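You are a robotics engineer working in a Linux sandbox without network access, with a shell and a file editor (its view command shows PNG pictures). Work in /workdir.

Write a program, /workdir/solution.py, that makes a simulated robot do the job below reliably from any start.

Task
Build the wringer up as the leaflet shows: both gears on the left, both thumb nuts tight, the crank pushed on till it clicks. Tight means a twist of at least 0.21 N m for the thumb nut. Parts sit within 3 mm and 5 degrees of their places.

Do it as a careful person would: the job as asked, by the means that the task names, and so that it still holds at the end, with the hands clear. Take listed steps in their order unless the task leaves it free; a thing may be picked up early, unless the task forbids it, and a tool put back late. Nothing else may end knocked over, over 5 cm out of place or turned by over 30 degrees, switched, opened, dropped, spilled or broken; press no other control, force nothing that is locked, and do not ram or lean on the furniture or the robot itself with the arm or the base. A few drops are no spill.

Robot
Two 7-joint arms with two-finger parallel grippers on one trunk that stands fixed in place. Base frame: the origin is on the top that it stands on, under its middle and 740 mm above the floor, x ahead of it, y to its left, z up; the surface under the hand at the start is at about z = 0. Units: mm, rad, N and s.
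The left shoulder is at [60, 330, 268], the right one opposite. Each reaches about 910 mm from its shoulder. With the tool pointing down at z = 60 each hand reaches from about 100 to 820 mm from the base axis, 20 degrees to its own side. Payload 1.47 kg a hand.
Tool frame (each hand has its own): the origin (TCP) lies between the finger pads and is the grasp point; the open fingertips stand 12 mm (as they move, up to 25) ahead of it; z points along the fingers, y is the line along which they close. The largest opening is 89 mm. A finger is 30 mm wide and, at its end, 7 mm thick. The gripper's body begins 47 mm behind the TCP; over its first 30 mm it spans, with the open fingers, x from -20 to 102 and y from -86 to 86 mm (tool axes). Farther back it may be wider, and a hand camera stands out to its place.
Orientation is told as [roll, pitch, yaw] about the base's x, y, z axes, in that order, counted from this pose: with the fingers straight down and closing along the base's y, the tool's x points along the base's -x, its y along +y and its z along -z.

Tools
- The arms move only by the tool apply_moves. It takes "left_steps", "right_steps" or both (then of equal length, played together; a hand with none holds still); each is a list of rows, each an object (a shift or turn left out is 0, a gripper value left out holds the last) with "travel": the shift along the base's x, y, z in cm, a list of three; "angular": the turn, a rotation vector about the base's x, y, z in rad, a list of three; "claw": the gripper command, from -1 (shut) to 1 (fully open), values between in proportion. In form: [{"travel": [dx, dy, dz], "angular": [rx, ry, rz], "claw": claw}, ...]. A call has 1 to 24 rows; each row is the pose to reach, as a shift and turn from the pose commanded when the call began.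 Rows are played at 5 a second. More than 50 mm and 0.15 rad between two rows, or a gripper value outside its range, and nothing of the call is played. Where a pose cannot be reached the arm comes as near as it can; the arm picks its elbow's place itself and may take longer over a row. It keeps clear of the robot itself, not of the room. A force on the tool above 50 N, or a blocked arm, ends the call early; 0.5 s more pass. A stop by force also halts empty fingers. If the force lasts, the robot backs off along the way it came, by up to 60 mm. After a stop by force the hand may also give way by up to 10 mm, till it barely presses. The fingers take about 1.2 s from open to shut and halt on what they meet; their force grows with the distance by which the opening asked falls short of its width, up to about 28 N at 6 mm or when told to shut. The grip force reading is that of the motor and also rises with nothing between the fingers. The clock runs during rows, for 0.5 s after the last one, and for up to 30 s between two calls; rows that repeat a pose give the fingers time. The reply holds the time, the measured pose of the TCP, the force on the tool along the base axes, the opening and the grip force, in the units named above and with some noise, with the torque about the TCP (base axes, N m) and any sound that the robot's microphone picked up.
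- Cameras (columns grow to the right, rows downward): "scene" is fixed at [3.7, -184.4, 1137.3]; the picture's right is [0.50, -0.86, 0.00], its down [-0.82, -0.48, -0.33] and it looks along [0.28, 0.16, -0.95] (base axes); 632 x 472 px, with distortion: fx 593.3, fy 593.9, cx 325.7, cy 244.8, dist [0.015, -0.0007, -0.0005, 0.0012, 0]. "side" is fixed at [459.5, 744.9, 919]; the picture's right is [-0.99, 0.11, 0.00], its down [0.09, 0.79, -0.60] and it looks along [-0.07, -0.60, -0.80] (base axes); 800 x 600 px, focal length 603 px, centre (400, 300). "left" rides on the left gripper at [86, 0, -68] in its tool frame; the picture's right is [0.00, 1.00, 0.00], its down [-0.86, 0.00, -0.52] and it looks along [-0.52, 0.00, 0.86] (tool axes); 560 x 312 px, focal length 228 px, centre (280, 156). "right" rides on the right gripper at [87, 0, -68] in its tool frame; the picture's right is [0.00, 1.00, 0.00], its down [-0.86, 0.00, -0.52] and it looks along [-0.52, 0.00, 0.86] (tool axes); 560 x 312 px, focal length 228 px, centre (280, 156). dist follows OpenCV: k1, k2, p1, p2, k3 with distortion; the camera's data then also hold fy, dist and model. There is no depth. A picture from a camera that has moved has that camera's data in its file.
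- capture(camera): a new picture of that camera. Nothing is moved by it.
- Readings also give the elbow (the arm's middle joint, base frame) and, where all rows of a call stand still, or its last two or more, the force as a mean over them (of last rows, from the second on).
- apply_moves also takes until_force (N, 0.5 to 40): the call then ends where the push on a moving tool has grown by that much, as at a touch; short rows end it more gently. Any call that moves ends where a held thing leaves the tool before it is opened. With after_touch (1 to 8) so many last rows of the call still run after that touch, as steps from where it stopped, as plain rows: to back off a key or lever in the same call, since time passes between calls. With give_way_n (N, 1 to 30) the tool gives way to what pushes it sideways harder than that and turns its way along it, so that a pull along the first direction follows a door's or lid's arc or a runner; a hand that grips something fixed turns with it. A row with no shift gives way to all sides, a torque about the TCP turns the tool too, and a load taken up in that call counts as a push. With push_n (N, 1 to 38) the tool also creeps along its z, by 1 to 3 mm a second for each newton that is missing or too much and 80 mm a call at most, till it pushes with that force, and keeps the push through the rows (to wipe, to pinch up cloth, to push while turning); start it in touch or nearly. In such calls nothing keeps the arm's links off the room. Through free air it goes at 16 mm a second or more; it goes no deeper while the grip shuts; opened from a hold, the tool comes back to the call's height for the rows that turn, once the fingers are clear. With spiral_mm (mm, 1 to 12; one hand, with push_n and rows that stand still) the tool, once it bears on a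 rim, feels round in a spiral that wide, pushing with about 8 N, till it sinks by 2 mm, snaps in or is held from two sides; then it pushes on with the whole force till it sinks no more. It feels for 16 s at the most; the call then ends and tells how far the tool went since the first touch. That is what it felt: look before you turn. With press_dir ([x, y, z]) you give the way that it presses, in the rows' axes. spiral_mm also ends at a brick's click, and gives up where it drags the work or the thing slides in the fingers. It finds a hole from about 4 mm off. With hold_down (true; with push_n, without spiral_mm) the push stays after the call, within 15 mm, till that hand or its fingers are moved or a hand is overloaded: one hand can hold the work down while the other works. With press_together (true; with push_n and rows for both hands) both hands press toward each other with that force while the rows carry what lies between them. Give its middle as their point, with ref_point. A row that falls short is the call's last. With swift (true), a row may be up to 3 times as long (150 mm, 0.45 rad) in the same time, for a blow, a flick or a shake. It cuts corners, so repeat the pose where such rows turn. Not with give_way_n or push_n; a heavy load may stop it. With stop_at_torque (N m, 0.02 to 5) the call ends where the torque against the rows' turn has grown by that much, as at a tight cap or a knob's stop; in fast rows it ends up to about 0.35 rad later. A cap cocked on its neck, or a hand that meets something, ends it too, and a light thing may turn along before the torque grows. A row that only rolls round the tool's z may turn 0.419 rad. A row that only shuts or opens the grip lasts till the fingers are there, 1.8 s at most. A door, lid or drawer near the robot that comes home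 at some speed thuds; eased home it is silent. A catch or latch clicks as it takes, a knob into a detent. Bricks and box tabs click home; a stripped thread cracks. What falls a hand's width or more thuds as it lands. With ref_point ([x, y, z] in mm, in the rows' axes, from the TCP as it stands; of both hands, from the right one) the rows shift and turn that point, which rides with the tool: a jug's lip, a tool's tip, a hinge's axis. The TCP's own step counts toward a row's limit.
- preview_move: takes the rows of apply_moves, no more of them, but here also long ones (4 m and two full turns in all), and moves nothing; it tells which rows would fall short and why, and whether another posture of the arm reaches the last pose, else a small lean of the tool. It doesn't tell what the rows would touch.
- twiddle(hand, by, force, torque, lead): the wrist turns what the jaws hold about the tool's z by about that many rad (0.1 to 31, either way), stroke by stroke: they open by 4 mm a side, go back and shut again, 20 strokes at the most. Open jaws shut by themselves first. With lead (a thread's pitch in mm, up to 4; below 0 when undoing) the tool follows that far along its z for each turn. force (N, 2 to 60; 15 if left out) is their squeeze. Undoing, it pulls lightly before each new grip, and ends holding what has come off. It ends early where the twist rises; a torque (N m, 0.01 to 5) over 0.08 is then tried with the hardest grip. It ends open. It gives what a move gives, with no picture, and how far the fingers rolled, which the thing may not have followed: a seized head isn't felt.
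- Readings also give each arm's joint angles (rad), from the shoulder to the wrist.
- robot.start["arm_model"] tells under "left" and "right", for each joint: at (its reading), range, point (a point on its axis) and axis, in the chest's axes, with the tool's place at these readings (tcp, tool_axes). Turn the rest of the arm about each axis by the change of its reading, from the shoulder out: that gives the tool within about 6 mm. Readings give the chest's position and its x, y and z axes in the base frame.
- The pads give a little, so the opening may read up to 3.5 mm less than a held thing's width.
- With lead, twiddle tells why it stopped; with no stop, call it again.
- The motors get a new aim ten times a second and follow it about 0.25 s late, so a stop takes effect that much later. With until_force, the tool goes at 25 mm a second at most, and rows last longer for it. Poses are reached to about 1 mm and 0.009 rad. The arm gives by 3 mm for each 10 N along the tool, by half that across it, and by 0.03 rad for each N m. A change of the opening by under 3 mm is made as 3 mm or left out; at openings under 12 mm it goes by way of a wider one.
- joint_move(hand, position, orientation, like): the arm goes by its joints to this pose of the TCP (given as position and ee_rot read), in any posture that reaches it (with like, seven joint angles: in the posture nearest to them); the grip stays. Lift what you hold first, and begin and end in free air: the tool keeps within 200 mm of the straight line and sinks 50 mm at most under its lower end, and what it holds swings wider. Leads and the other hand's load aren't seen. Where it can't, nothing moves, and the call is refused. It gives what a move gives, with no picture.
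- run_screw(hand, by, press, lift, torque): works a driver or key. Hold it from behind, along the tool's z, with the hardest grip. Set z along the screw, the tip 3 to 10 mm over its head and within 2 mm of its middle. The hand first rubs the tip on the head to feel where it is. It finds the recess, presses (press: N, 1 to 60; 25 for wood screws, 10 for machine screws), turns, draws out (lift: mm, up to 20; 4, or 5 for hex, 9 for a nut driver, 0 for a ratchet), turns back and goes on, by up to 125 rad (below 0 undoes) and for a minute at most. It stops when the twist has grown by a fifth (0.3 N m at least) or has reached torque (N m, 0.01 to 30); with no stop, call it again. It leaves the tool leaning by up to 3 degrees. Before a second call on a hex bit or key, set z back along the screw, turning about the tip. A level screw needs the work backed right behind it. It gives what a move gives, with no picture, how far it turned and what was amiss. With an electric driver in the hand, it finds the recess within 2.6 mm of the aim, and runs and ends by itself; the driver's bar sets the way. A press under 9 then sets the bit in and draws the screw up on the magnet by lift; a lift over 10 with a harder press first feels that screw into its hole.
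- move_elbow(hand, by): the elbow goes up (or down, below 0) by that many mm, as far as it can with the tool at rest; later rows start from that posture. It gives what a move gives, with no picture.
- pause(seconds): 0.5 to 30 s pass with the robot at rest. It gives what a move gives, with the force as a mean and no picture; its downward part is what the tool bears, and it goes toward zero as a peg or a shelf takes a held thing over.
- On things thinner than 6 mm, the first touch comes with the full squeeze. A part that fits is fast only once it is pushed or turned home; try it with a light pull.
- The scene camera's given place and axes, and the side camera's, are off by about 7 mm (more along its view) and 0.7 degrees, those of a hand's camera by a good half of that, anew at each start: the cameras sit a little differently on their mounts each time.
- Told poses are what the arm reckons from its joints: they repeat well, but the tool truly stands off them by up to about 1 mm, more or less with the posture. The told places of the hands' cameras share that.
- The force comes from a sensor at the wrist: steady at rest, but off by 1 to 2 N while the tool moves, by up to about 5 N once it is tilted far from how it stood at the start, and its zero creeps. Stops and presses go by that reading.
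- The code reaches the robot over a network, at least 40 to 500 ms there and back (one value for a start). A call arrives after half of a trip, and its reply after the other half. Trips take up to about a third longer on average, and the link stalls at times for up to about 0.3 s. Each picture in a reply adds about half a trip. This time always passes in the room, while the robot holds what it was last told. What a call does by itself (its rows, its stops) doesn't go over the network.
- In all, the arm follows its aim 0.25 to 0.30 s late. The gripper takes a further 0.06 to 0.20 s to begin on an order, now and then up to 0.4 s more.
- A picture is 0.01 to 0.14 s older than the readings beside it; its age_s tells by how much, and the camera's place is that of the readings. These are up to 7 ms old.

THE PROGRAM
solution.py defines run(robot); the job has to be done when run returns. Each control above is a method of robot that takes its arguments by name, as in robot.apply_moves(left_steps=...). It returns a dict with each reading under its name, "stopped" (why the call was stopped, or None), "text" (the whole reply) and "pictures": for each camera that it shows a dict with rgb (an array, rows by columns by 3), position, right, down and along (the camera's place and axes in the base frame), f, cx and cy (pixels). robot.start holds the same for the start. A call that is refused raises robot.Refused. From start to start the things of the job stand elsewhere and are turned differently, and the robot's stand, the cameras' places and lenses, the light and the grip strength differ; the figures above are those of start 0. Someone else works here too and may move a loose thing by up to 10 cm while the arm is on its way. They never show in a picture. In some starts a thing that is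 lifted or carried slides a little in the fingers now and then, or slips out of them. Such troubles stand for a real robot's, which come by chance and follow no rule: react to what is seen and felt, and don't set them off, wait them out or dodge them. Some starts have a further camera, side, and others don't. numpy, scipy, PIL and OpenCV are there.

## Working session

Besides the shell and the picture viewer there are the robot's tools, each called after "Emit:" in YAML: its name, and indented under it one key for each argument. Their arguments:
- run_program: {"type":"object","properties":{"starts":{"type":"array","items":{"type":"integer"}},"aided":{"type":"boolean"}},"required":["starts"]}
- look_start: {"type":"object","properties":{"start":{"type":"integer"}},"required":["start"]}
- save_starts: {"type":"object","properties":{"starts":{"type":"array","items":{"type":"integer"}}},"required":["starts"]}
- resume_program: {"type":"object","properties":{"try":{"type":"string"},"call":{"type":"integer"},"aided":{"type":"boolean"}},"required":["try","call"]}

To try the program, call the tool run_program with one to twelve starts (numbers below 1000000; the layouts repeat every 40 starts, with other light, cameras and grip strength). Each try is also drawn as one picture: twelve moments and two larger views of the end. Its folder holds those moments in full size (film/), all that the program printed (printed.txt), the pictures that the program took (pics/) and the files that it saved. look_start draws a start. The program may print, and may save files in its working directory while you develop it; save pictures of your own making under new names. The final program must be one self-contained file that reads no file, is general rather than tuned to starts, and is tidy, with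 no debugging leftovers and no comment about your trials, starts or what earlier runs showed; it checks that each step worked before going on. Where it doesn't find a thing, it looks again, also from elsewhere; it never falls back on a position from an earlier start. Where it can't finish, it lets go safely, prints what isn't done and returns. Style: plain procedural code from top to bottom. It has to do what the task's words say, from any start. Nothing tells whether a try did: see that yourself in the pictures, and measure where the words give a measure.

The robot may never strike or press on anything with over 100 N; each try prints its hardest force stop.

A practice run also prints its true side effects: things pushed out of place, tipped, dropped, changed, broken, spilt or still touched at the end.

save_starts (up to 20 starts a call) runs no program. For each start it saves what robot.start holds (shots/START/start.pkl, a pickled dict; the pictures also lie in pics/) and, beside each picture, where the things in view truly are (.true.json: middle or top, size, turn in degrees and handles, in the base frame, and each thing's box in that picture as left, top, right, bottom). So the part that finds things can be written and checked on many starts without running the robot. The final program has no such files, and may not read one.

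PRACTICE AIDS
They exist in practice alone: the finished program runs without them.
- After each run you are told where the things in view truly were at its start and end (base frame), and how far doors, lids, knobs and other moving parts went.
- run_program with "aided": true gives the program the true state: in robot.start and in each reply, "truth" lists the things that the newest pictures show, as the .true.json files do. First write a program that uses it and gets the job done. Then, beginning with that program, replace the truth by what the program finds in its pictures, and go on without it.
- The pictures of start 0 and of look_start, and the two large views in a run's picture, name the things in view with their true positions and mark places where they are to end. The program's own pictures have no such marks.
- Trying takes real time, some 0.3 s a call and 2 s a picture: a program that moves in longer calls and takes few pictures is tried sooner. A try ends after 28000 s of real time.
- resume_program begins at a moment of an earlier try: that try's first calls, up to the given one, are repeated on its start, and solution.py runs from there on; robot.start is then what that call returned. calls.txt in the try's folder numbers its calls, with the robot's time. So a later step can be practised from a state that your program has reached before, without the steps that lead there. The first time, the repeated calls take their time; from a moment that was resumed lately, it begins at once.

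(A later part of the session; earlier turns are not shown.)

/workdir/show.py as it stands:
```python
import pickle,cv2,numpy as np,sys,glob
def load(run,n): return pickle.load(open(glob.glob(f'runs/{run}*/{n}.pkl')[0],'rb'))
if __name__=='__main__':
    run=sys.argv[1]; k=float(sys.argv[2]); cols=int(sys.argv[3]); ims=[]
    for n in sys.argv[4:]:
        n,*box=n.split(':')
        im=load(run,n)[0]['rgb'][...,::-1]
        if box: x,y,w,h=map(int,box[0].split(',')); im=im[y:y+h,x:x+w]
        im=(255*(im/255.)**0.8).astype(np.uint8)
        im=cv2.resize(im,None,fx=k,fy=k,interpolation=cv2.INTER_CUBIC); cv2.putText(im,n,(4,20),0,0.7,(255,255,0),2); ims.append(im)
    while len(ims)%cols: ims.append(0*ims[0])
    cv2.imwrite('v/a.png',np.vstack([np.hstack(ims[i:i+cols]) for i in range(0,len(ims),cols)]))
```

View /workdir/v/b.png

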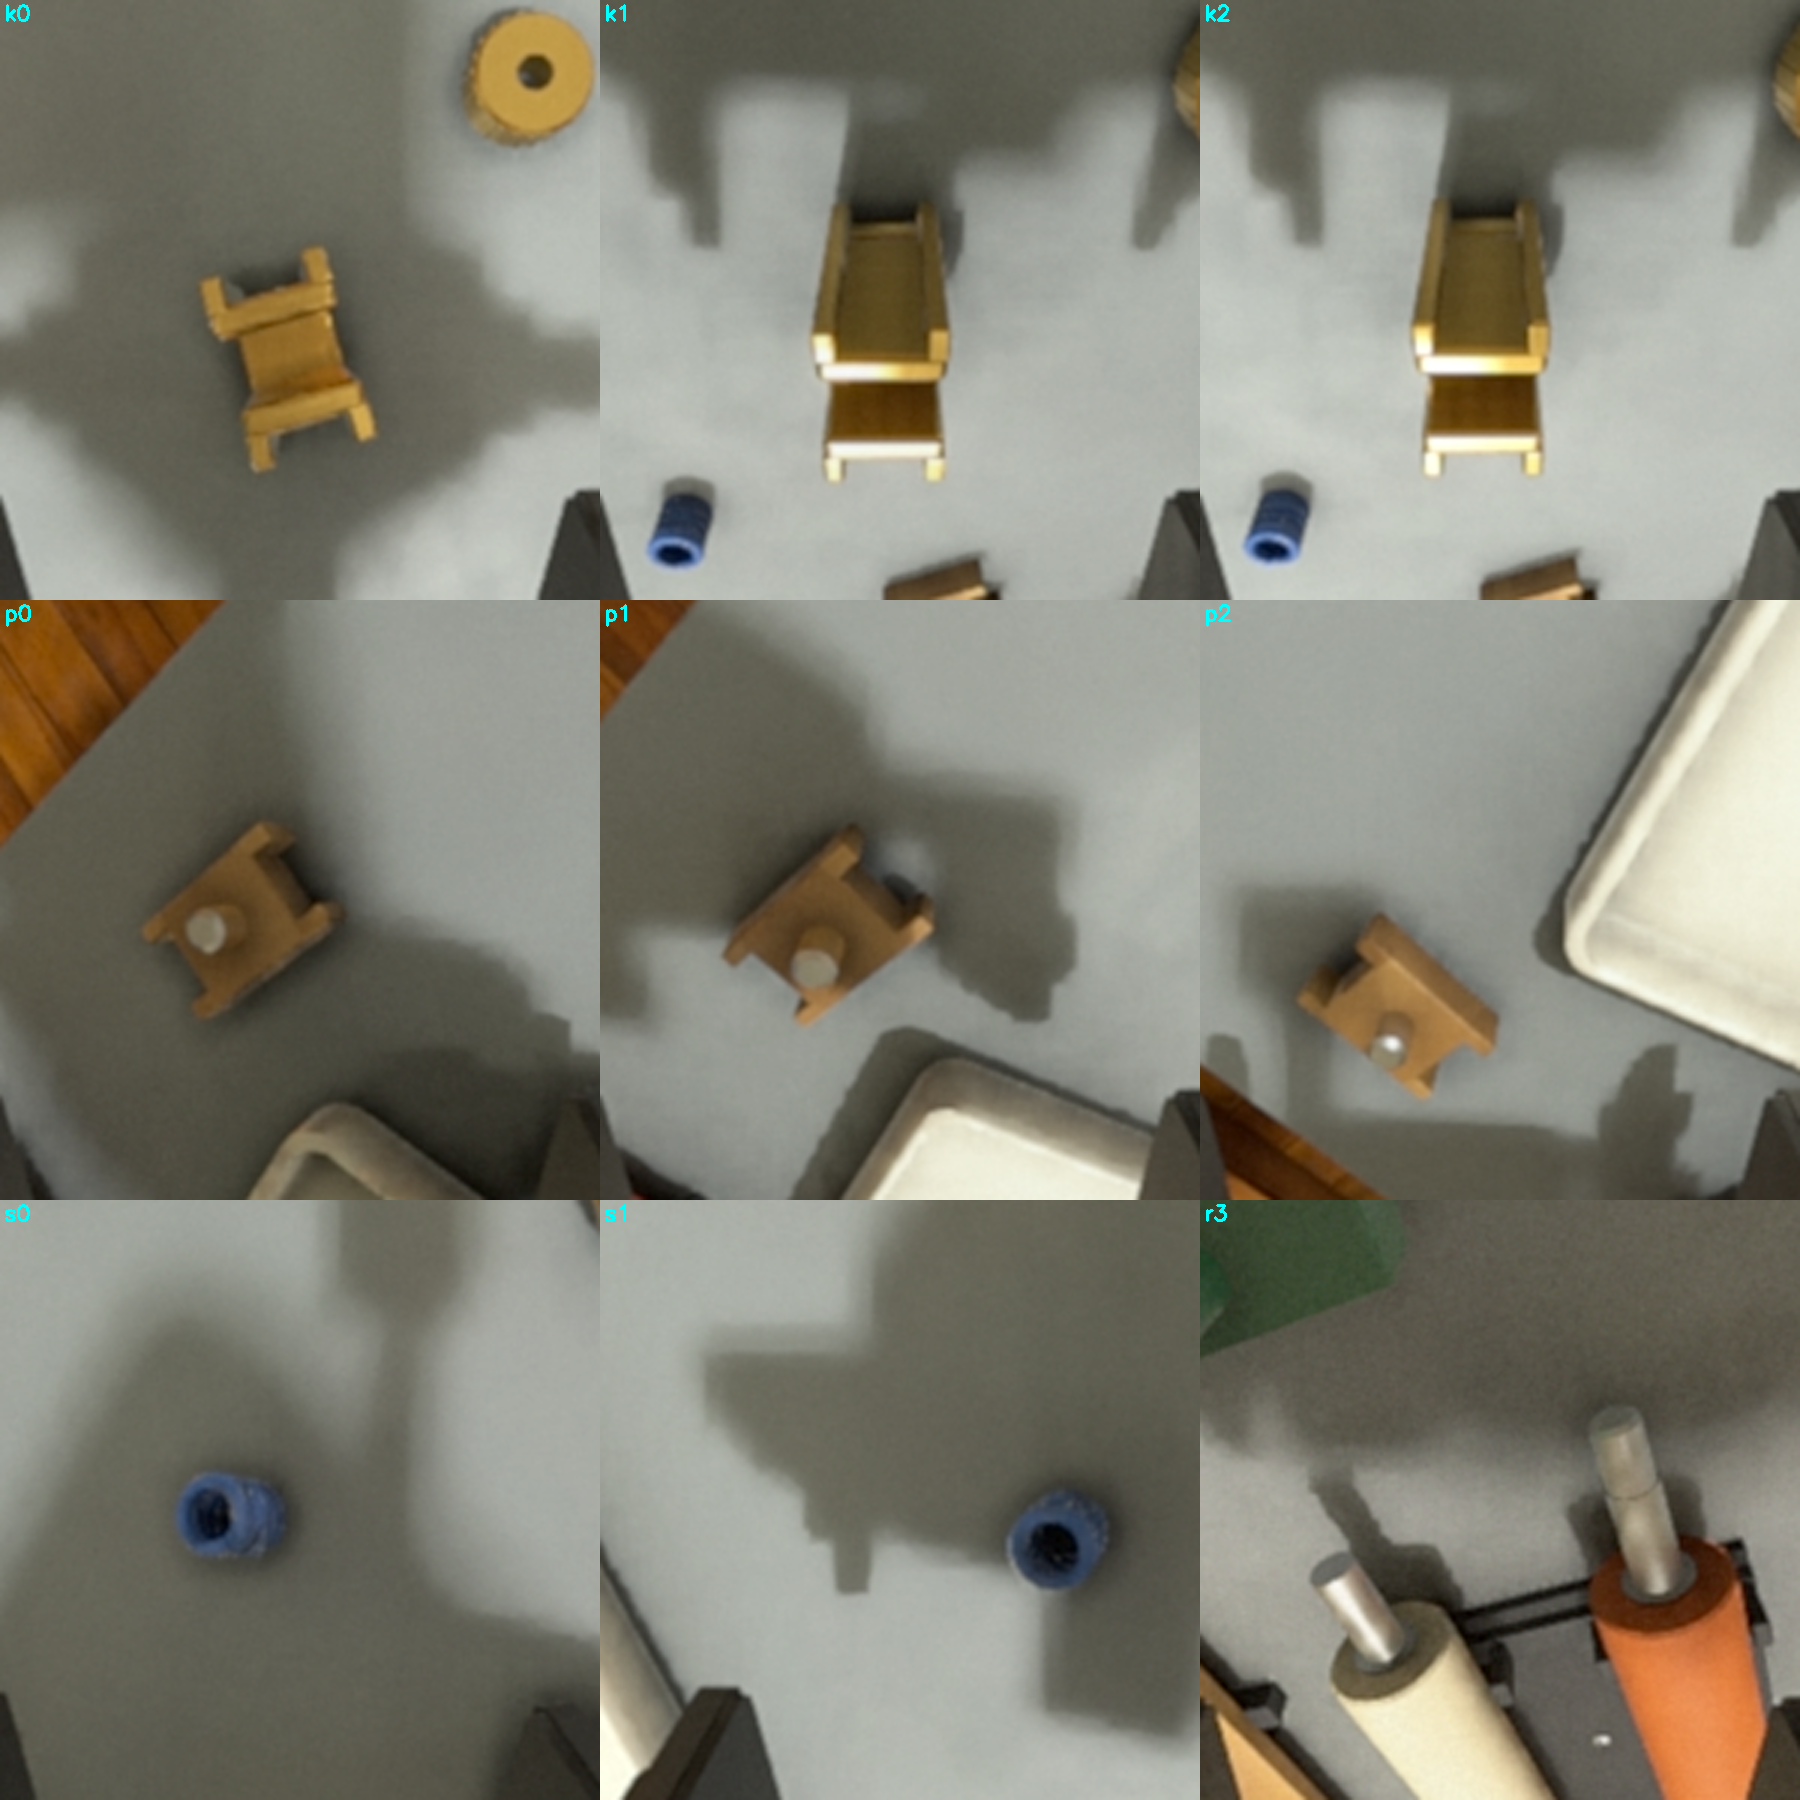

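View /workdir/v/a.png

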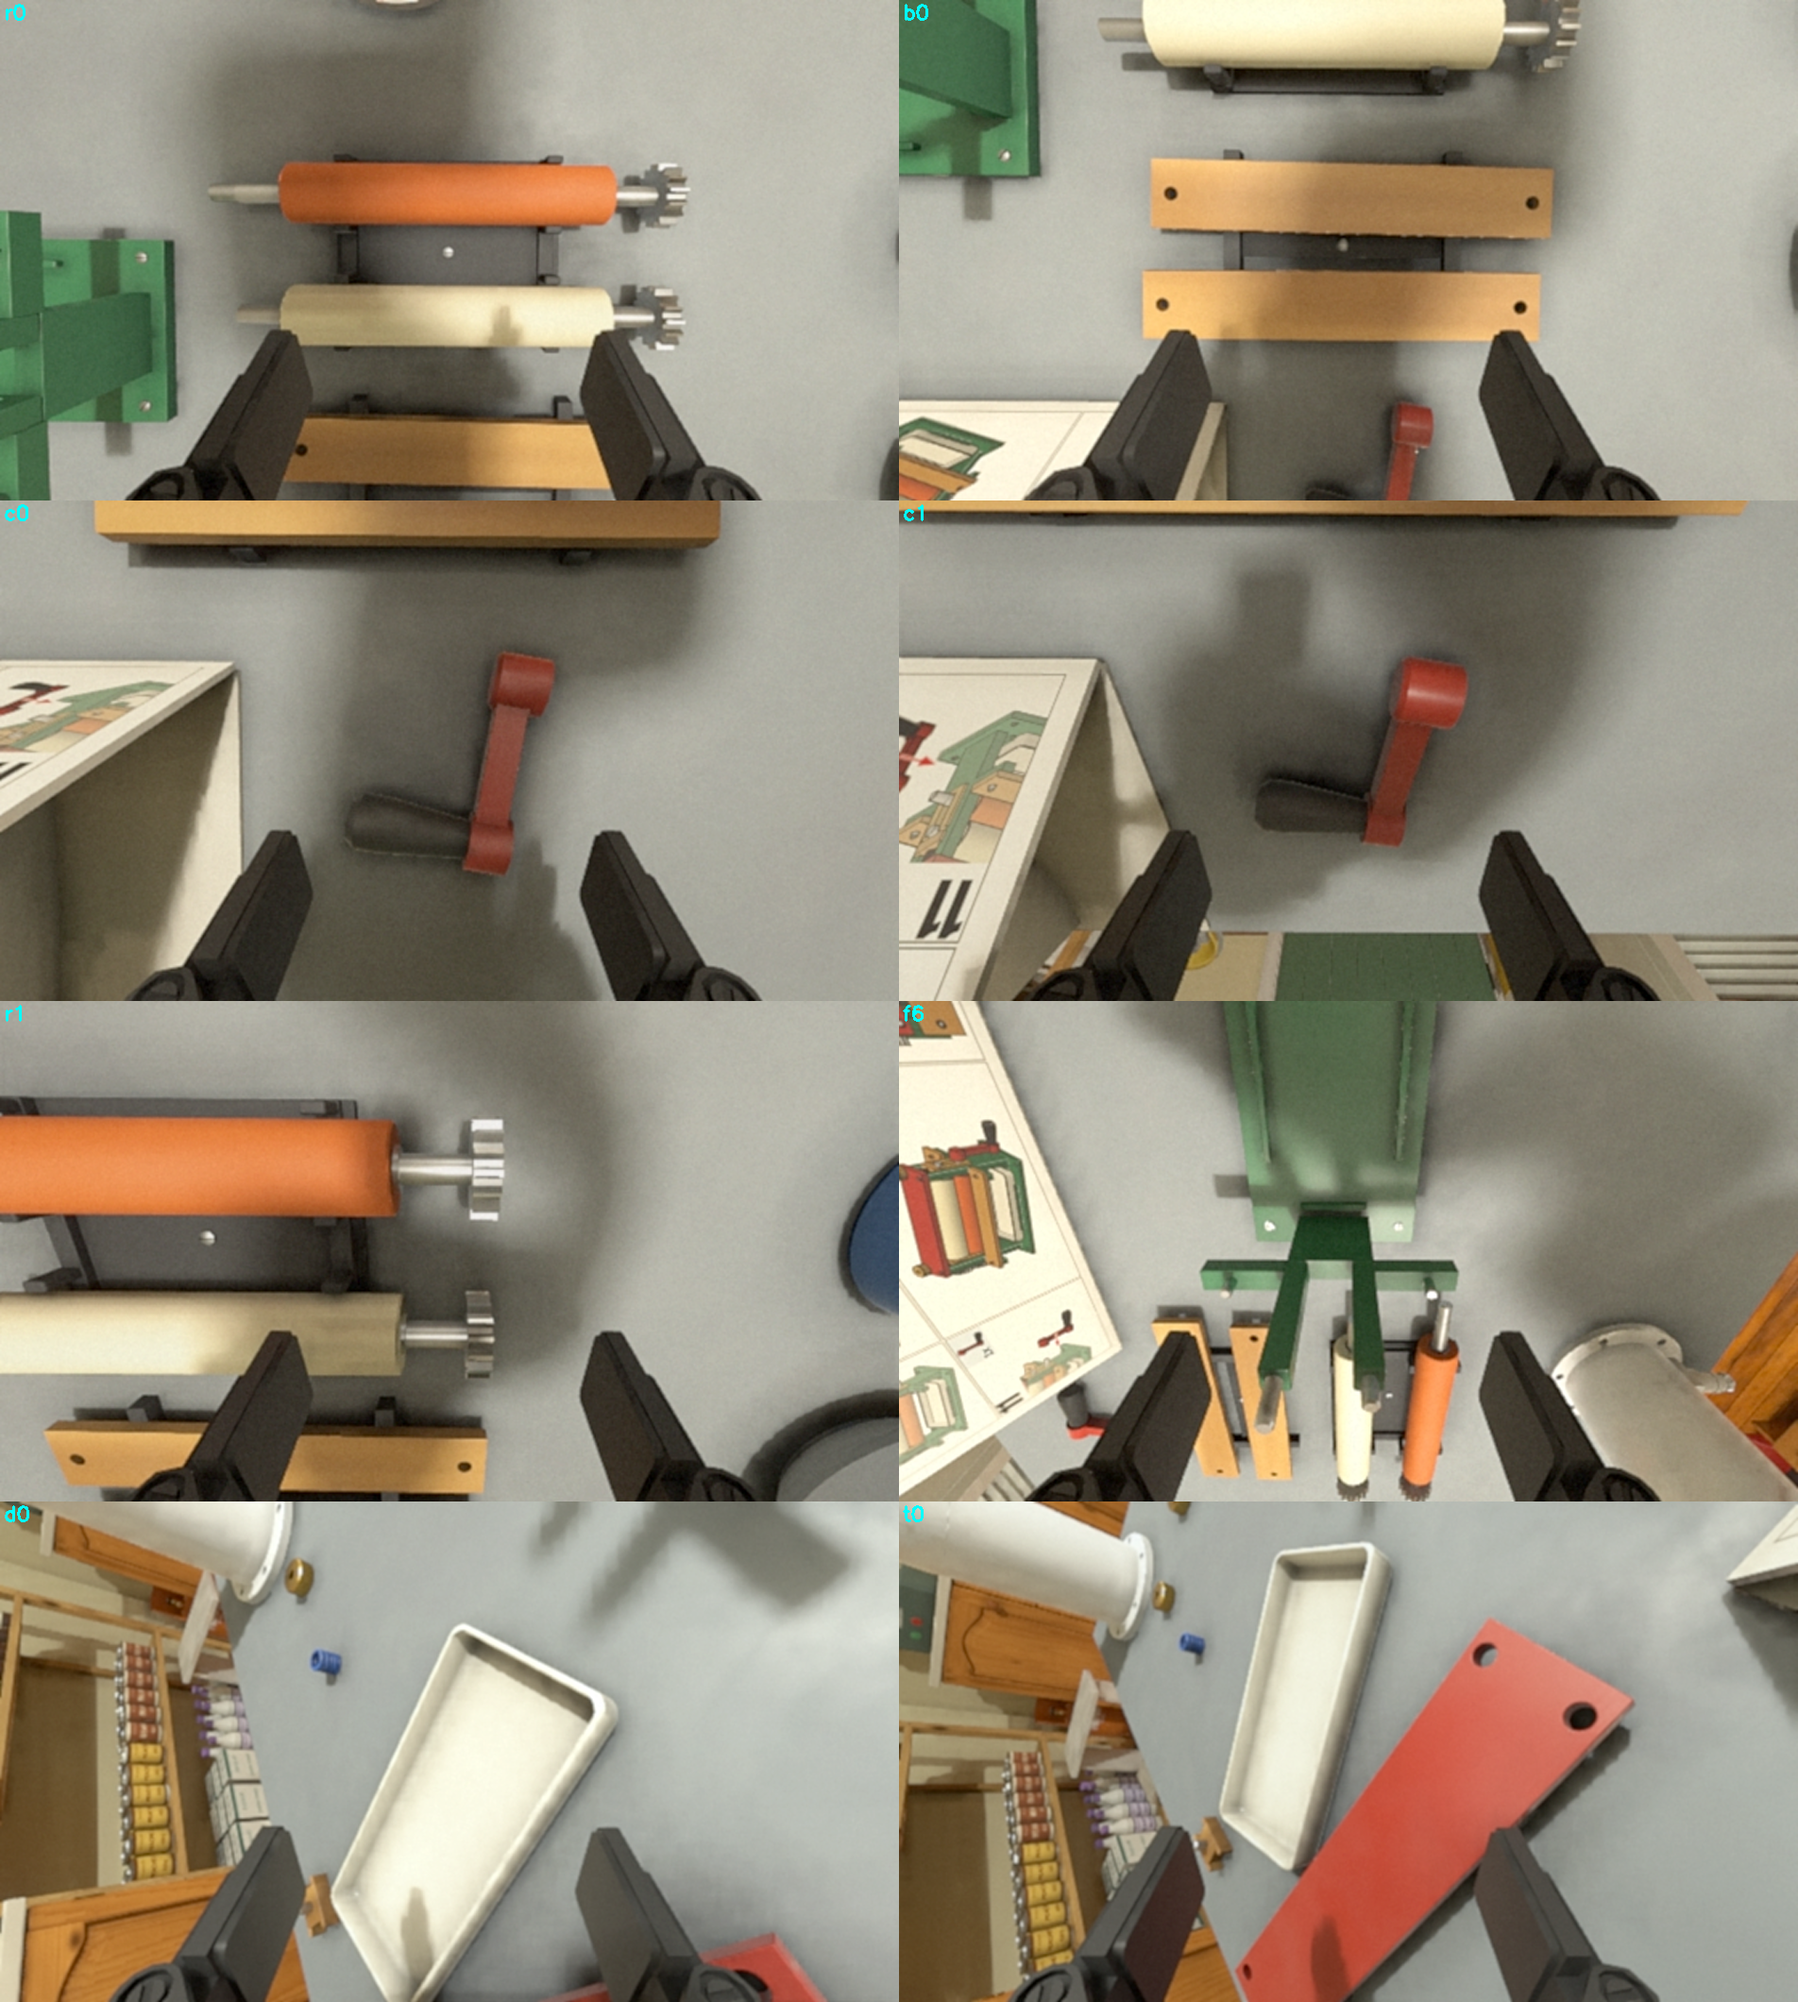

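```bash
cd /workdir; cat > tri.py <<'E'
from show import load
import numpy as np
np.set_printoptions(suppress=True,precision=1,linewidth=200)
def ray(c,u,v):
    d=c['right']*(u-c['cx'])/c['f']+c['down']*(v-c['cy'])/c['f']+c['along']; return c['position'],d/np.linalg.norm(d)
def tri(obs):
    A=np.zeros((3,3));b=np.zeros(3)
    for c,u,v in obs:
        o,d=ray(c,u,v); M=np.eye(3)-np.outer(d,d); A+=M; b+=M@o
    return np.linalg.solve(A,b)
if __name__=='__main__':
    C={n:load('004',n)[0] for n in 'f0 f1 f2 f3 f4 f5 f6'.split()}
    off=dict(f0=(0,0),f1=(952,0),f2=(0,530),f3=(952,530),f4=(0,1060),f5=(952,1060))
    def T(name,**k): print(name,tri([(C[n],(u-off[n][0]+.5)/1.7-.5,(v-off[n][1]+.5)/1.7-.5) for n,(u,v) in k.items()]))
    T('screw nr',f0=(357,218),f1=(1156,207),f4=(153,1153),f5=(1285,1210))
    T('screw nl',f0=(627,218),f5=(1610,1210),f2=(524,741))
    T('screw fr',f0=(356,339),f1=(1158,344),f4=(215,1295))
    T('base nr',f1=(1138,192),f4=(126,1130),f5=(1267,1190))
    T('base fr',f1=(1142,359),f4=(205,1305))
    T('pin nl top',f0=(683,191),f1=(1476,170),f4=(535,1178),f5=(1672,1266))
    T('pin nr top',f0=(316,191),f1=(1033,170),f5=(1237,1267))
    T('pin fr top',f1=(1040,400),f2=(92,931),f4=(143,1382))
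    T('postpin nl top',f0=(776,257),f1=(1503,243),f4=(552,1361),f5=(1720,1434))
    T('stud l top',f0=(792,359),f1=(1510,381),f4=(544,1470),f5=(1686,1501))
    T('arm nl top inner corner',f0=(661,168),f1=(1461,142),f4=(519,1125),f5=(1663,1218))
    T('arm nl top outer corner',f0=(684,168),f1=(1487,142),f4=(552,1125),f5=(1690,1218))
    T('post nl top outer far corner',f1=(1517,262),f4=(568,1368),f5=(1727,1420))
    T('rail n end',f0=(421,222),f1=(1224,213),f4=(238,1161))
    T('rail n end',f0=(565,222),f1=(1389,213),f4=(433,1162))
E
python3 tri.py
```

```text
screw nr [292.2 -60.9  10.9]
screw nl [292.2 160.5  10.7]
screw fr [391.9 -62.3   9.6]
base nr [280.6 -73.    8.3]
base fr [401.4 -71.9  11.2]
pin nl top [284.4 159.4  97.3]
pin nr top [283.8 -58.5  98.8]
pin fr top [397.3 -54.9 100.9]
postpin nl top [322.1 159.4 170. ]
stud l top [362.3 159.  179.8]
arm nl top inner corner [266.7 153.6  81.9]
arm nl top outer corner [266.7 167.5  82. ]
post nl top outer far corner [327.5 166.9 162.4]
rail n end [296.1  -7.7  16.1]
rail n end [296.4 108.8  15.7]
```

```bash
cd /workdir; cat > meas.py <<'E'
# measuring tool: parametric models fitted to edges
import numpy as np, cv2, itertools
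from scipy.spatial.transform import Rotation as Rot
from scipy.ndimage import map_coordinates
from show import load
np.set_printoptions(suppress=True,precision=2,linewidth=200)
R0=np.diag([-1.,1,-1])
def box(x0,x1,y0,y1,z0,z1): return (-1,np.array([x0+x1,y0+y1,z0+z1])/2,np.abs([x1-x0,y1-y0,z1-z0])/2)
def rod(ax,a,b,r,lo,hi):
    c=np.insert([float(a),b],ax,(lo+hi)/2); h=np.insert([float(r),r],ax,abs(hi-lo)/2); return (ax,c,h)
def inside(M,P):
    o=np.zeros(len(P),bool)
    for ax,c,h in M:
        u=(P-c)/h
        o|=(np.abs(u).max(1)<1) if ax<0 else (np.abs(u[:,ax])<1)&((u**2).sum(1)-u[:,ax]**2<1)
    return o
def hidden(M,eye,P,sh=0.2):
    D=eye-P; o=np.zeros(len(P),bool)
    for ax,c,h in M:
        h=h-sh; u=(P-c)/h; d=D/h+1e-12
        a,b=(-1-u)/d,(1-u)/d; lo,hi=np.minimum(a,b),np.maximum(a,b)
        lo,hi=lo.max(1),hi.min(1)
        if ax>=0:
            k=[i for i in range(3) if i!=ax]; A=(d[:,k]**2).sum(1);B=(d[:,k]*u[:,k]).sum(1);C=(u[:,k]**2).sum(1)-1
            q=B*B-A*C; s=np.sqrt(np.maximum(q,0)); lo=np.maximum(lo,(-B-s)/A); hi=np.where(q>0,np.minimum(hi,(-B+s)/A),-1)
        o|=(np.maximum(lo,0)<np.minimum(hi,1))
    return o
def samples(M,eye,step=2):
    I,U,T=[],[],[]; E=np.eye(3)
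    for i,(ax,c,h) in enumerate(M):
        def add(u,t,n1,n2):
            P=c+u*h
            q=[inside(M,P+.3*(a*n1+b*n2)) for a,b in((1,1),(1,-1),(-1,-1),(-1,1))]
            s=sum(x.astype(int) for x in q); k=(s==1)|(s==3)
            I.extend([i]*k.sum()); U.append(u[k]); T.append(np.broadcast_to(t,u.shape)[k])
        for a in range(3):
            b,e=(a+1)%3,(a+2)%3
            n=max(1,int(2*h[a]/step)); s=(np.arange(n)+.5)/n*2-1
            if ax<0:
                for sb,se in itertools.product((1,-1),(1,-1)): add(s[:,None]*E[a]+sb*E[b]+se*E[e],E[a],E[b],E[e])
            elif ax==a:
                m=max(12,int(6.28*h[b]/step)); w=np.arange(m)[:,None]*2*np.pi/m; r=np.cos(w)*E[b]+np.sin(w)*E[e]
                for sa in(1,-1): add(r+sa*E[a],np.cross(E[a],r),r,E[a])
                v=eye-c; dist=np.hypot(v[b],v[e])
                if dist>h[b]*1.05:
                    for sg in(1,-1):
                        w=np.arctan2(v[e],v[b])+sg*np.arccos(h[b]/dist); r=np.cos(w)*E[b]+np.sin(w)*E[e]; u=s[:,None]*E[a]+r
                        k=~inside(M,c+u*h+.2*r); I.extend([i]*k.sum()); U.append(u[k]); T.append(np.broadcast_to(E[a],u.shape)[k])
    I,U,T=np.array(I),np.vstack(U),np.vstack(T)
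    k=~hidden(M,eye,pts(M,I,U)); return I[k],U[k],T[k]
def pts(M,I,U): return np.array([m[1] for m in M])[I]+U*np.array([m[2] for m in M])[I]
def campose(c,m):
    A=np.stack([c['right'],c['down'],c['along']],1); u,_,v=np.linalg.svd(A); A=u@v
    return c['position']+A@m[:3], A@Rot.from_rotvec(m[3:6]/100).as_matrix()
def proj(c,m,P):
    o,A=campose(c,m); q=(P-o)@A; return q[:,:2]/q[:,2:]*c['f']*(1+m[6]/100)+[c['cx']-.5,c['cy']-.5]
FING=None
def fingermask(c):
    m=np.zeros((312,560),np.uint8)
    for s in(1,-1):
        p=np.array([[172,200],[190,200],[200,245],[175,315],[70,315],[100,280]]); p[:,0]=280+s*(p[:,0]-280); cv2.fillPoly(m,[p],1)
    return m>0
def search(img,uv,n,r):
    s=np.arange(-r-1,r+1.01,.5); q=uv[:,None]+s[None,:,None]*n[:,None]
    pr=np.stack([map_coordinates(img[...,k],[q[...,1],q[...,0]],order=1,mode='nearest') for k in range(3)],-1)
    g=np.linalg.norm(pr[:,2:]-pr[:,:-2],axis=2); s=s[1:-1]
    pk=(g[:,1:-1]>=g[:,2:])&(g[:,1:-1]>=g[:,:-2])
    sc=pk*np.minimum(g[:,1:-1],40)*np.exp(-.5*(s[1:-1]/r*1.3)**2); j=sc.argmax(1)+1; i=np.arange(len(j))
    a,b,c=g[i,j-1],g[i,j],g[i,j+1]
    return s[j]+.25*(a-c)/np.minimum(a-2*b+c,-1e-6), np.clip((sc.max(1)-4)/15,0,1)
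def fit(build,P,free,views,radii=(8,6,4,3,2,2,1.5,1.5),step=2,prior={}):
    # build(P)-> list of (model, position, rotation); views: list of (picture, mount prefix)
    P=dict(P); P0=dict(P)
    def mount(P,k): return np.array([P.get(k+str(i),0.) for i in range(7)])
    for k in free: P.setdefault(k,0.); P0.setdefault(k,0.)
    for r in radii:
        obs=[]; objs=build(P)
        for c,mk in views:
            img=cv2.GaussianBlur(c['rgb'].astype(np.float32),(0,0),.6); m=mount(P,mk); eye=campose(c,m)[0]; fm=fingermask(c)
            for oi,(M,p,R) in enumerate(objs):
                I,U,T=samples(M,R.T@(eye-p),step); W=pts(M,I,U)@R.T+p
                uv=proj(c,m,W); t=proj(c,m,W+.1*T@R.T)-uv; L=np.linalg.norm(t,axis=1); n=t[:,::-1]*[1,-1]/L[:,None]
                k=(uv>3).all(1)&(uv<[556,308]).all(1)&((W-eye)@c['along']>20)
                k[k]&=~fm[uv[k,1].astype(int),uv[k,0].astype(int)]
                for oj,(M2,p2,R2) in enumerate(objs):
                    if oj!=oi: k&=~hidden(M2,R2.T@(eye-p2),(W-p2)@R2)
                if not k.any(): continue
                d,w=search(img,uv[k],n[k],r)
                obs.append((c,mk,oi,I[k],U[k],n[k],uv[k]+d[:,None]*n[k],w*np.minimum(1,L[k]*10*step/2)))
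        def res(P):
            objs=build(P)
            return np.concatenate([((proj(c,mount(P,mk),pts(objs[oi][0],I,U)@objs[oi][2].T+objs[oi][1])-q)*n).sum(1) for c,mk,oi,I,U,n,q,w in obs])
        w0=np.concatenate([o[-1] for o in obs])
        e=res(P); J=np.stack([(res({**P,k:P[k]+.01})-e)/.01 for k in free],1); dx=np.zeros(len(free))
        pr=np.array([1/prior.get(k,3.)**2 for k in free]); off=np.array([P[k]-P0[k] for k in free])
        for it in range(6):
            w=w0/(1+((e+J@dx)/(r/4))**2); H=J.T@(J*w[:,None])+np.diag(pr)
            if len(free): dx=-np.linalg.solve(H,J.T@(w*e)+pr*off)
        for k,d in zip(free,dx): P[k]+=d
    e=e+J@dx; print('n',len(e),'med',np.median(np.abs(e[w0>.3])).round(3))
    print(' '.join(f'{k}={P[k]:.2f}({s:.2f})' for k,s in zip(free,np.sqrt(np.diag(np.linalg.inv(H))))))
    return P
def draw(build,P,views,k=2.,cols=2,crop=None,out='v/a.png',step=1.):
    ims=[]; objs=build(P)
    for c,mk in views:
        m=np.array([P.get(mk+str(i),0.) for i in range(7)]); eye=campose(c,m)[0]
        im=cv2.resize((255*(c['rgb'][...,::-1]/255.)**.8).astype(np.uint8),None,fx=k,fy=k,interpolation=cv2.INTER_CUBIC); al=[]
        for M,p,R in objs:
            I,U,T=samples(M,R.T@(eye-p),step); uv=(proj(c,m,pts(M,I,U)@R.T+p)+.5)*k-.5; al.append(uv)
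            for u,v in uv.round().astype(int):
                if 0<=u<im.shape[1] and 0<=v<im.shape[0]: im[v,u]=(255,0,255)
        if crop:
            u,v=np.median(np.vstack(al),0); im=cv2.getRectSubPix(im,crop,(round(u)+.5,round(v)+.5))
        ims.append(im)
    while len(ims)%cols: ims.append(0*ims[0])
    cv2.imwrite(out,np.vstack([np.hstack(ims[i:i+cols]) for i in range(0,len(ims),cols)]))
def Rz(deg): return Rot.from_euler('z',deg,degrees=True).as_matrix()
E
cat > mframe.py <<'E'
from meas import *
def frame(P):
    g=type('g',(),P); M=[box(-g.bx,g.bx,-g.by,g.by,0,g.bz)]
    for s in(1,-1):
        M+=[box(-g.p1,g.p1,s*g.y0,s*g.y1,g.bz-1,g.wz), box(-g.ex,g.ex,s*g.e0,s*g.e1,g.bz-1,g.ez), box(s*g.r0,s*g.r1,-g.ry,g.ry,g.bz-1,g.rz)]
        for t in(1,-1):
            M+=[box(t*g.p0,t*g.p1,s*g.y0,s*g.y1,g.wz-1,g.pz),box(t*(g.p1-1),t*g.ax,s*g.y0,s*g.y1,g.a0,g.a1),rod(2,t*g.px,s*g.py,g.pr,g.a1-1,g.ph),rod(2,t*g.sx,s*g.py,g.sr if t>0 else g.nr,g.pz-1,g.sh if t>0 else g.nh),rod(2,t*g.cx,s*g.cy,g.cr,g.bz-1,g.bz+1)]
    return M
def build(P): return [(frame(P),np.array([P['X'],P['Y'],P['Z']]),Rz(P['A']))]
P=dict(X=341.5,Y=50,Z=0,A=0,bx=60,by=122,bz=10,p0=13,p1=26,y0=103,y1=117,wz=68,ex=22,e0=92,e1=95,ez=16,r0=44,r1=47,ry=58,rz=16,pz=162,ax=75,a0=72,a1=83,px=57,py=110,pr=3,ph=98,sx=20,sr=4,nr=4,sh=183,nh=171,cx=50,cy=111,cr=4)
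V=[(load('004',n)[0],'L') for n in 'f0 f1 f2 f3 f4 f5 f6 f7 r0 r2 r3'.split()]+[(load('004',n)[0],'R') for n in 'f8 f9'.split()]
if __name__=='__main__':
    cam=[k+str(i) for k in 'LR' for i in range(6)]
    P=fit(build,P,['X','Y','A']+cam,V,radii=(8,6,4,3),prior={k+str(i):.4 for k in 'LR' for i in (3,4,5)})
    P=fit(build,P,[k for k in P if k!='Z'],V,radii=(4,4,3,3,2,2,1.5,1.5))
    import pickle; pickle.dump(P,open('frameP.pkl','wb'))
    draw(build,P,[V[i] for i in (1,5,11,12)],k=1.75)
E
time python3 mframe.py
```

```text
n 17939 med 0.792
X=340.57(0.04) Y=49.53(0.04) A=0.08(0.01) L0=-1.14(0.08) L1=-2.04(0.07) L2=0.10(0.05) L3=-0.24(0.03) L4=0.26(0.03) L5=-0.33(0.02) R0=1.71(0.15) R1=-2.29(0.19) R2=1.62(0.19) R3=-1.00(0.09) R4=0.84(0.07) R5=-0.79(0.05)
n 17782 med 0.282
X=339.12(0.03) Y=51.36(0.04) A=-0.02(0.01) bx=61.77(0.04) by=125.89(0.07) bz=9.43(0.10) p0=13.38(0.03) p1=26.48(0.03) y0=103.08(0.03) y1=116.61(0.04) wz=75.29(0.13) ex=24.62(0.25) e0=90.95(0.12) e1=95.74(0.13) ez=15.36(0.23) r0=43.58(0.06) r1=47.37(0.07) ry=58.82(0.43) rz=14.21(0.15) pz=159.79(0.13) ax=75.67(0.06) a0=74.08(0.10) a1=87.30(0.08) px=57.87(0.07) py=109.79(0.06) pr=3.33(0.05) ph=99.46(0.13) sx=19.95(0.06) sr=3.89(0.05) nr=3.92(0.06) sh=181.35(0.20) nh=172.52(0.16) cx=49.93(0.12) cy=112.11(0.13) cr=3.24(0.09) L0=1.19(0.07) L1=-2.89(0.07) L2=-3.22(0.07) L3=0.03(0.03) L4=0.02(0.02) L5=-0.19(0.02) R0=3.80(0.16) R1=-2.34(0.19) R2=-2.69(0.21) R3=-0.48(0.09) R4=0.73(0.07) R5=-0.61(0.05)
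real	0m33.890s
user	0m34.776s
sys	0m0.115s
```

View /workdir/v/a.png

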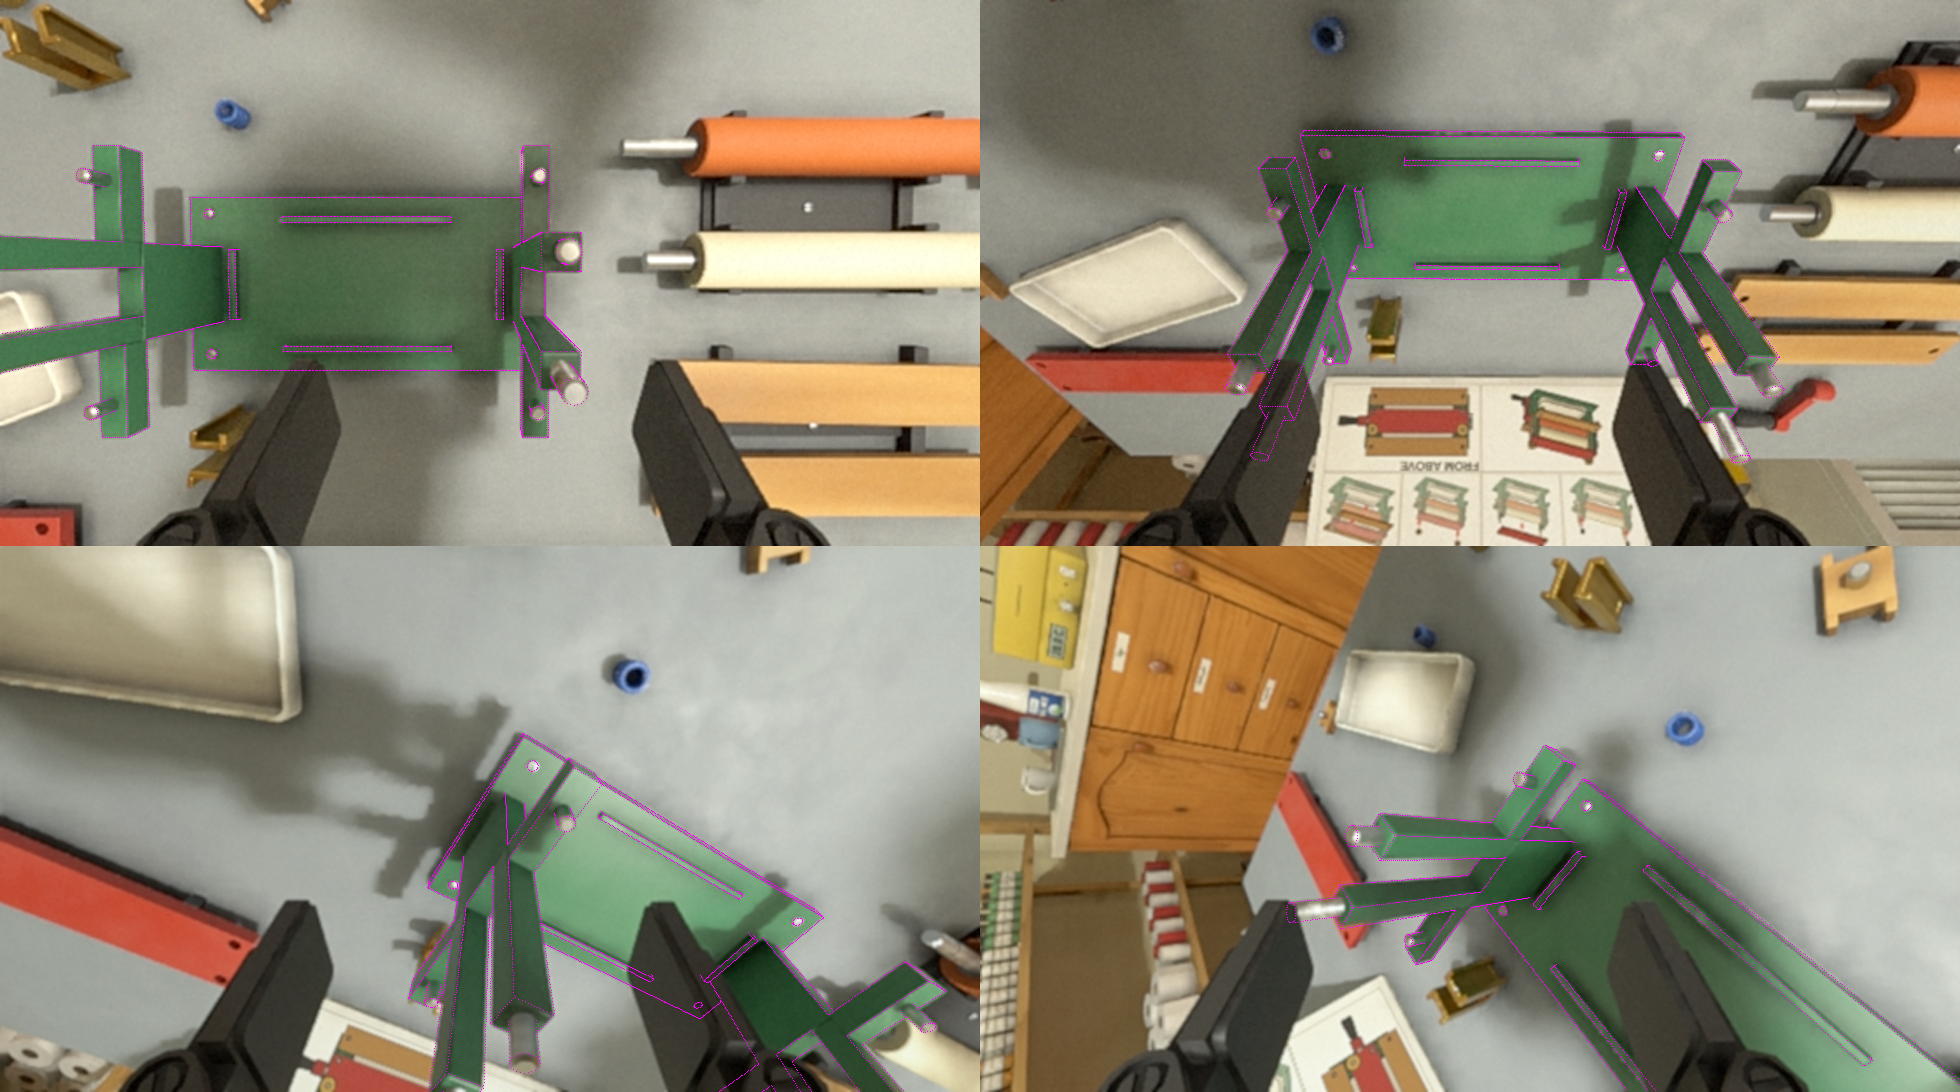

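```bash
cd /workdir; cat > mparts.py <<'E'
from meas import *
import pickle,sys
CAM={k:v for k,v in pickle.load(open('frameP.pkl','rb')).items() if k[0] in 'LR' and k[1:].isdigit()}
def VV(l='',r=''): return [(load('004',n)[0],'L') for n in l.split()]+[(load('004',n)[0],'R') for n in r.split()]
def G(P): return type('g',(),P)
def at(P,s=''): return np.array([P['X'+s],P['Y'+s],P.get('Z'+s,0.)]),Rz(P['A'+s])
def fork(P):
    g=G(P); M=[box(-g.w,g.w,-g.o,g.o,0,g.f)]
    for t in(1,-1):
        M+=[box(-g.w,g.w,t*g.i,t*g.o,g.f-1,g.h)]+[box(s*g.g,s*g.w,t*(g.o-1),t*g.l,0,g.h) for s in(1,-1)]
    return M
def block(P):
    g=G(P); return [box(-g.w,g.w,-g.o,g.o,0,g.h),rod(2,0,0,g.r,g.h-1,g.ph)]+[box(s*g.g,s*g.w,-g.l,g.l,0,g.h) for s in(1,-1)]
def tube(P): g=G(P); return [rod(2,0,0,g.r,0,g.h),rod(2,0,0,g.ri,g.h-1,g.h+.35)]
def roller(P,k): g=G(P); return [rod(1,0,0,g.r,-g.l,g.l),rod(1,0,0,g.rs,-P['e'+k],g.g0+1),rod(1,0,0,g.rg,g.g0,g.g1)]
def crank(P): g=G(P); return [rod(1,0,0,g.r,0,-g.hl),box(0,g.L,-g.a0,-g.a1,-g.w,g.w),rod(1,g.L,0,g.r2,-g.b0,-g.b1),rod(1,g.L,0,g.r3,-g.b1-25,-g.e)]
def board(P): g=G(P); return [box(-g.w,g.w,-g.l,g.l,0,8)]+[rod(2,0,s*g.hy,g.r,7,8.35) for s in(1,-1)]
def bar(P): g=G(P); return [box(-g.w,g.w,-g.l,g.l,0,10)]+[rod(2,t*g.hx,s*g.hy,g.r,9,10.35) for s in(1,-1) for t in(1,-1)]
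out=[]
def go(name,build,P,V,pose,fixed=(),show=(0,1),k=3,step=1):
    print(name); P={**P,**CAM}
    P=fit(build,P,pose,V,radii=(8,6,4,3),step=step)
    P=fit(build,P,[q for q in P if q not in CAM and q not in fixed],V,radii=(3,3,2,2,1.5,1.5),step=step)
    draw(build,P,[V[i] for i in show],k=k,crop=(470,400),out='v/t.png',step=.7); out.append(cv2.imread('v/t.png'))
go('fork',lambda P:[(fork(P),*at(P))],dict(X=186,Y=-142,A=-163,w=11.5,o=12,i=6.5,g=8,l=18,h=50,f=14),VV('f0 f1 f2 f3','k0 k1 f8 f9'),['X','Y','A'],show=(4,5),k=4)
go('block',lambda P:[(block(P),*at(P))],dict(X=412,Y=-394,A=91,w=11.5,o=12,g=8,l=18,h=12,r=4,ph=22),VV('','p0 p1 p2'),['X','Y','A'],k=4)
go('spring',lambda P:[(tube(P),*at(P))],dict(X=221,Y=-44,A=0,r=8.5,h=18,ri=5),VV('f0 f1 f2 f3 f5','k1 f8 f9'),['X','Y'],['A'],show=(4,5),k=6)
go('roller',lambda P:[(roller(P,'a'),*at(P)),(roller(P,'b'),*at(P,'2'))],dict(X=249,Y=372,Z=30,A=0,X2=323,Y2=372,Z2=30,A2=0,r=17,l=92,rs=5,ea=145,eb=125,g0=121,g1=131,rg=18),VV('r0 r1 r2 r3 f0 f1 f4 f5 b0'),['X','Y','X2','Y2'],show=(0,1),k=1.5)
go('crank',lambda P:[(crank(P),*at(P))],dict(X=561,Y=431,Z=12,A=-10,r=12,hl=22,L=70,a0=5,a1=18,w=6,r2=10,b0=3,b1=20,r3=10,e=66),VV('c0 c1 b0 f4'),['X','Y','A'],k=2.5)
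go('board',lambda P:[(board(P),*at(P))],dict(X=416,Y=381,Z=12,A=-1,w=21,l=122,hy=110,r=4),VV('b0 r1 f0 f4 f5'),['X','Y','A'],k=1.5)
go('bar',lambda P:[(bar(P),*at(P))],dict(X=530,Y=-285,Z=12,A=0,w=28,l=122,hx=20,hy=110,r=5),VV('','t0 t1 f8'),['X','Y','A'],k=1.5)
out.append(out[0]*0)
cv2.imwrite('v/a.png',np.vstack([np.hstack(out[i:i+2]) for i in range(0,8,2)]))
E
python3 mparts.py
cat > kin0.py <<'E'
import pickle,numpy as np,glob
from scipy.spatial.transform import Rotation as Rot
np.set_printoptions(suppress=True,precision=1,linewidth=200)
am=pickle.load(open('shots/0/start.pkl','rb'))['arm_model']
def fk(h,q):
    m=am[h]; R=np.eye(3); t=np.zeros(3); P=[]
    for a,p,q0,qi in zip(m['axis'],m['point'],m['at'],q):
        P.append(R@p+t+[0,0,268]); r=Rot.from_rotvec(np.array(a)/np.linalg.norm(a)*(qi-q0)).as_matrix(); t=t+R@(p-r@p); R=R@r
    return R@m['tcp']+t+[0,0,268],R@np.array(m['tool_axes']).T,P
for n in 'f0 r0 c0 r3 k0 p2 t0 f9'.split():
    r=pickle.load(open(f'runs/004_start0/{n}.pkl','rb'))[1]
    for h in('left','right'):
        p,R,P=fk(h,r[h+'_joint angles']); print(n,h,p-r[h+'_position'],P[3]-r[h+'_elbow'],end=' | ')
    print()
for h in('left','right'):
    p,R,P=fk(h,np.zeros(7)); print(p,R,np.array(P))
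E
python3 kin0.py
```

```text
fork
n 3269 med 0.702
X=184.00(0.04) Y=-142.30(0.06) A=-162.89(0.15)
n 3185 med 0.431
X=184.06(0.04) Y=-141.98(0.06) A=-162.98(0.19) w=11.30(0.06) o=12.09(0.12) i=7.00(0.08) g=8.15(0.08) l=17.74(0.12) h=47.62(0.11) f=13.01(0.78)
block
n 1169 med 0.625
X=409.64(0.08) Y=-393.53(0.04) A=90.40(0.22)
n 1089 med 0.324
X=410.92(0.11) Y=-393.27(0.05) A=90.40(0.27) w=11.65(0.05) o=12.52(0.12) g=7.97(0.15) l=17.89(0.18) h=9.63(0.11) r=4.14(0.11) ph=19.32(0.27)
spring
n 1171 med 0.763
X=220.14(0.09) Y=-42.74(0.10)
n 1122 med 0.326
X=220.12(0.09) Y=-42.64(0.12) r=7.82(0.08) h=17.16(0.25) ri=5.17(0.13)
roller
n 9253 med 0.738
X=249.05(0.03) Y=368.79(0.06) X2=322.77(0.04) Y2=368.69(0.07)
n 9363 med 0.273
X=248.27(0.03) Y=367.83(0.13) Z=30.11(0.14) A=-0.06(0.02) X2=322.05(0.04) Y2=367.77(0.13) Z2=29.52(0.08) A2=-0.03(0.03) r=18.05(0.02) l=92.57(0.12) rs=5.84(0.05) ea=143.99(0.21) eb=123.61(0.38) g0=121.88(0.15) g1=131.81(0.16) rg=18.81(0.11)
crank
n 1598 med 0.437
X=560.49(0.10) Y=431.56(0.06) A=-10.68(0.12)
n 1586 med 0.217
X=560.60(0.18) Y=431.94(0.15) Z=11.57(0.27) A=-10.05(0.25) r=11.91(0.16) hl=21.89(0.21) L=69.81(0.42) a0=5.78(0.25) a1=18.83(0.22) w=6.42(0.36) r2=9.94(0.36) b0=2.14(0.46) b1=19.55(0.39) r3=9.19(0.32) e=69.29(0.44)
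board
n 3722 med 0.342
X=415.08(0.04) Y=381.48(0.11) A=-1.04(0.03)
n 3706 med 0.227
X=415.30(0.05) Y=381.64(0.10) Z=11.28(0.07) A=-1.04(0.03) w=21.03(0.04) l=121.62(0.11) hy=109.64(0.22) r=3.78(0.16)
bar
n 2149 med 0.846
X=532.06(0.04) Y=-283.70(0.05) A=0.09(0.03)
n 2125 med 0.256
X=532.11(0.04) Y=-282.89(0.19) Z=11.50(0.09) A=-0.02(0.03) w=27.72(0.03) l=121.23(0.20) hx=19.79(0.09) hy=109.44(0.20) r=4.46(0.06)Traceback (most recent call last):
  File "/workdir/kin0.py", line 13, in <module>
    p,R,P=fk(h,r[h+'_joint angles']); print(n,h,p-r[h+'_position'],P[3]-r[h+'_elbow'],end=' | ')
               ~^^^^^^^^^^^^^^^^^^^
KeyError: 'left_joint angles'
```

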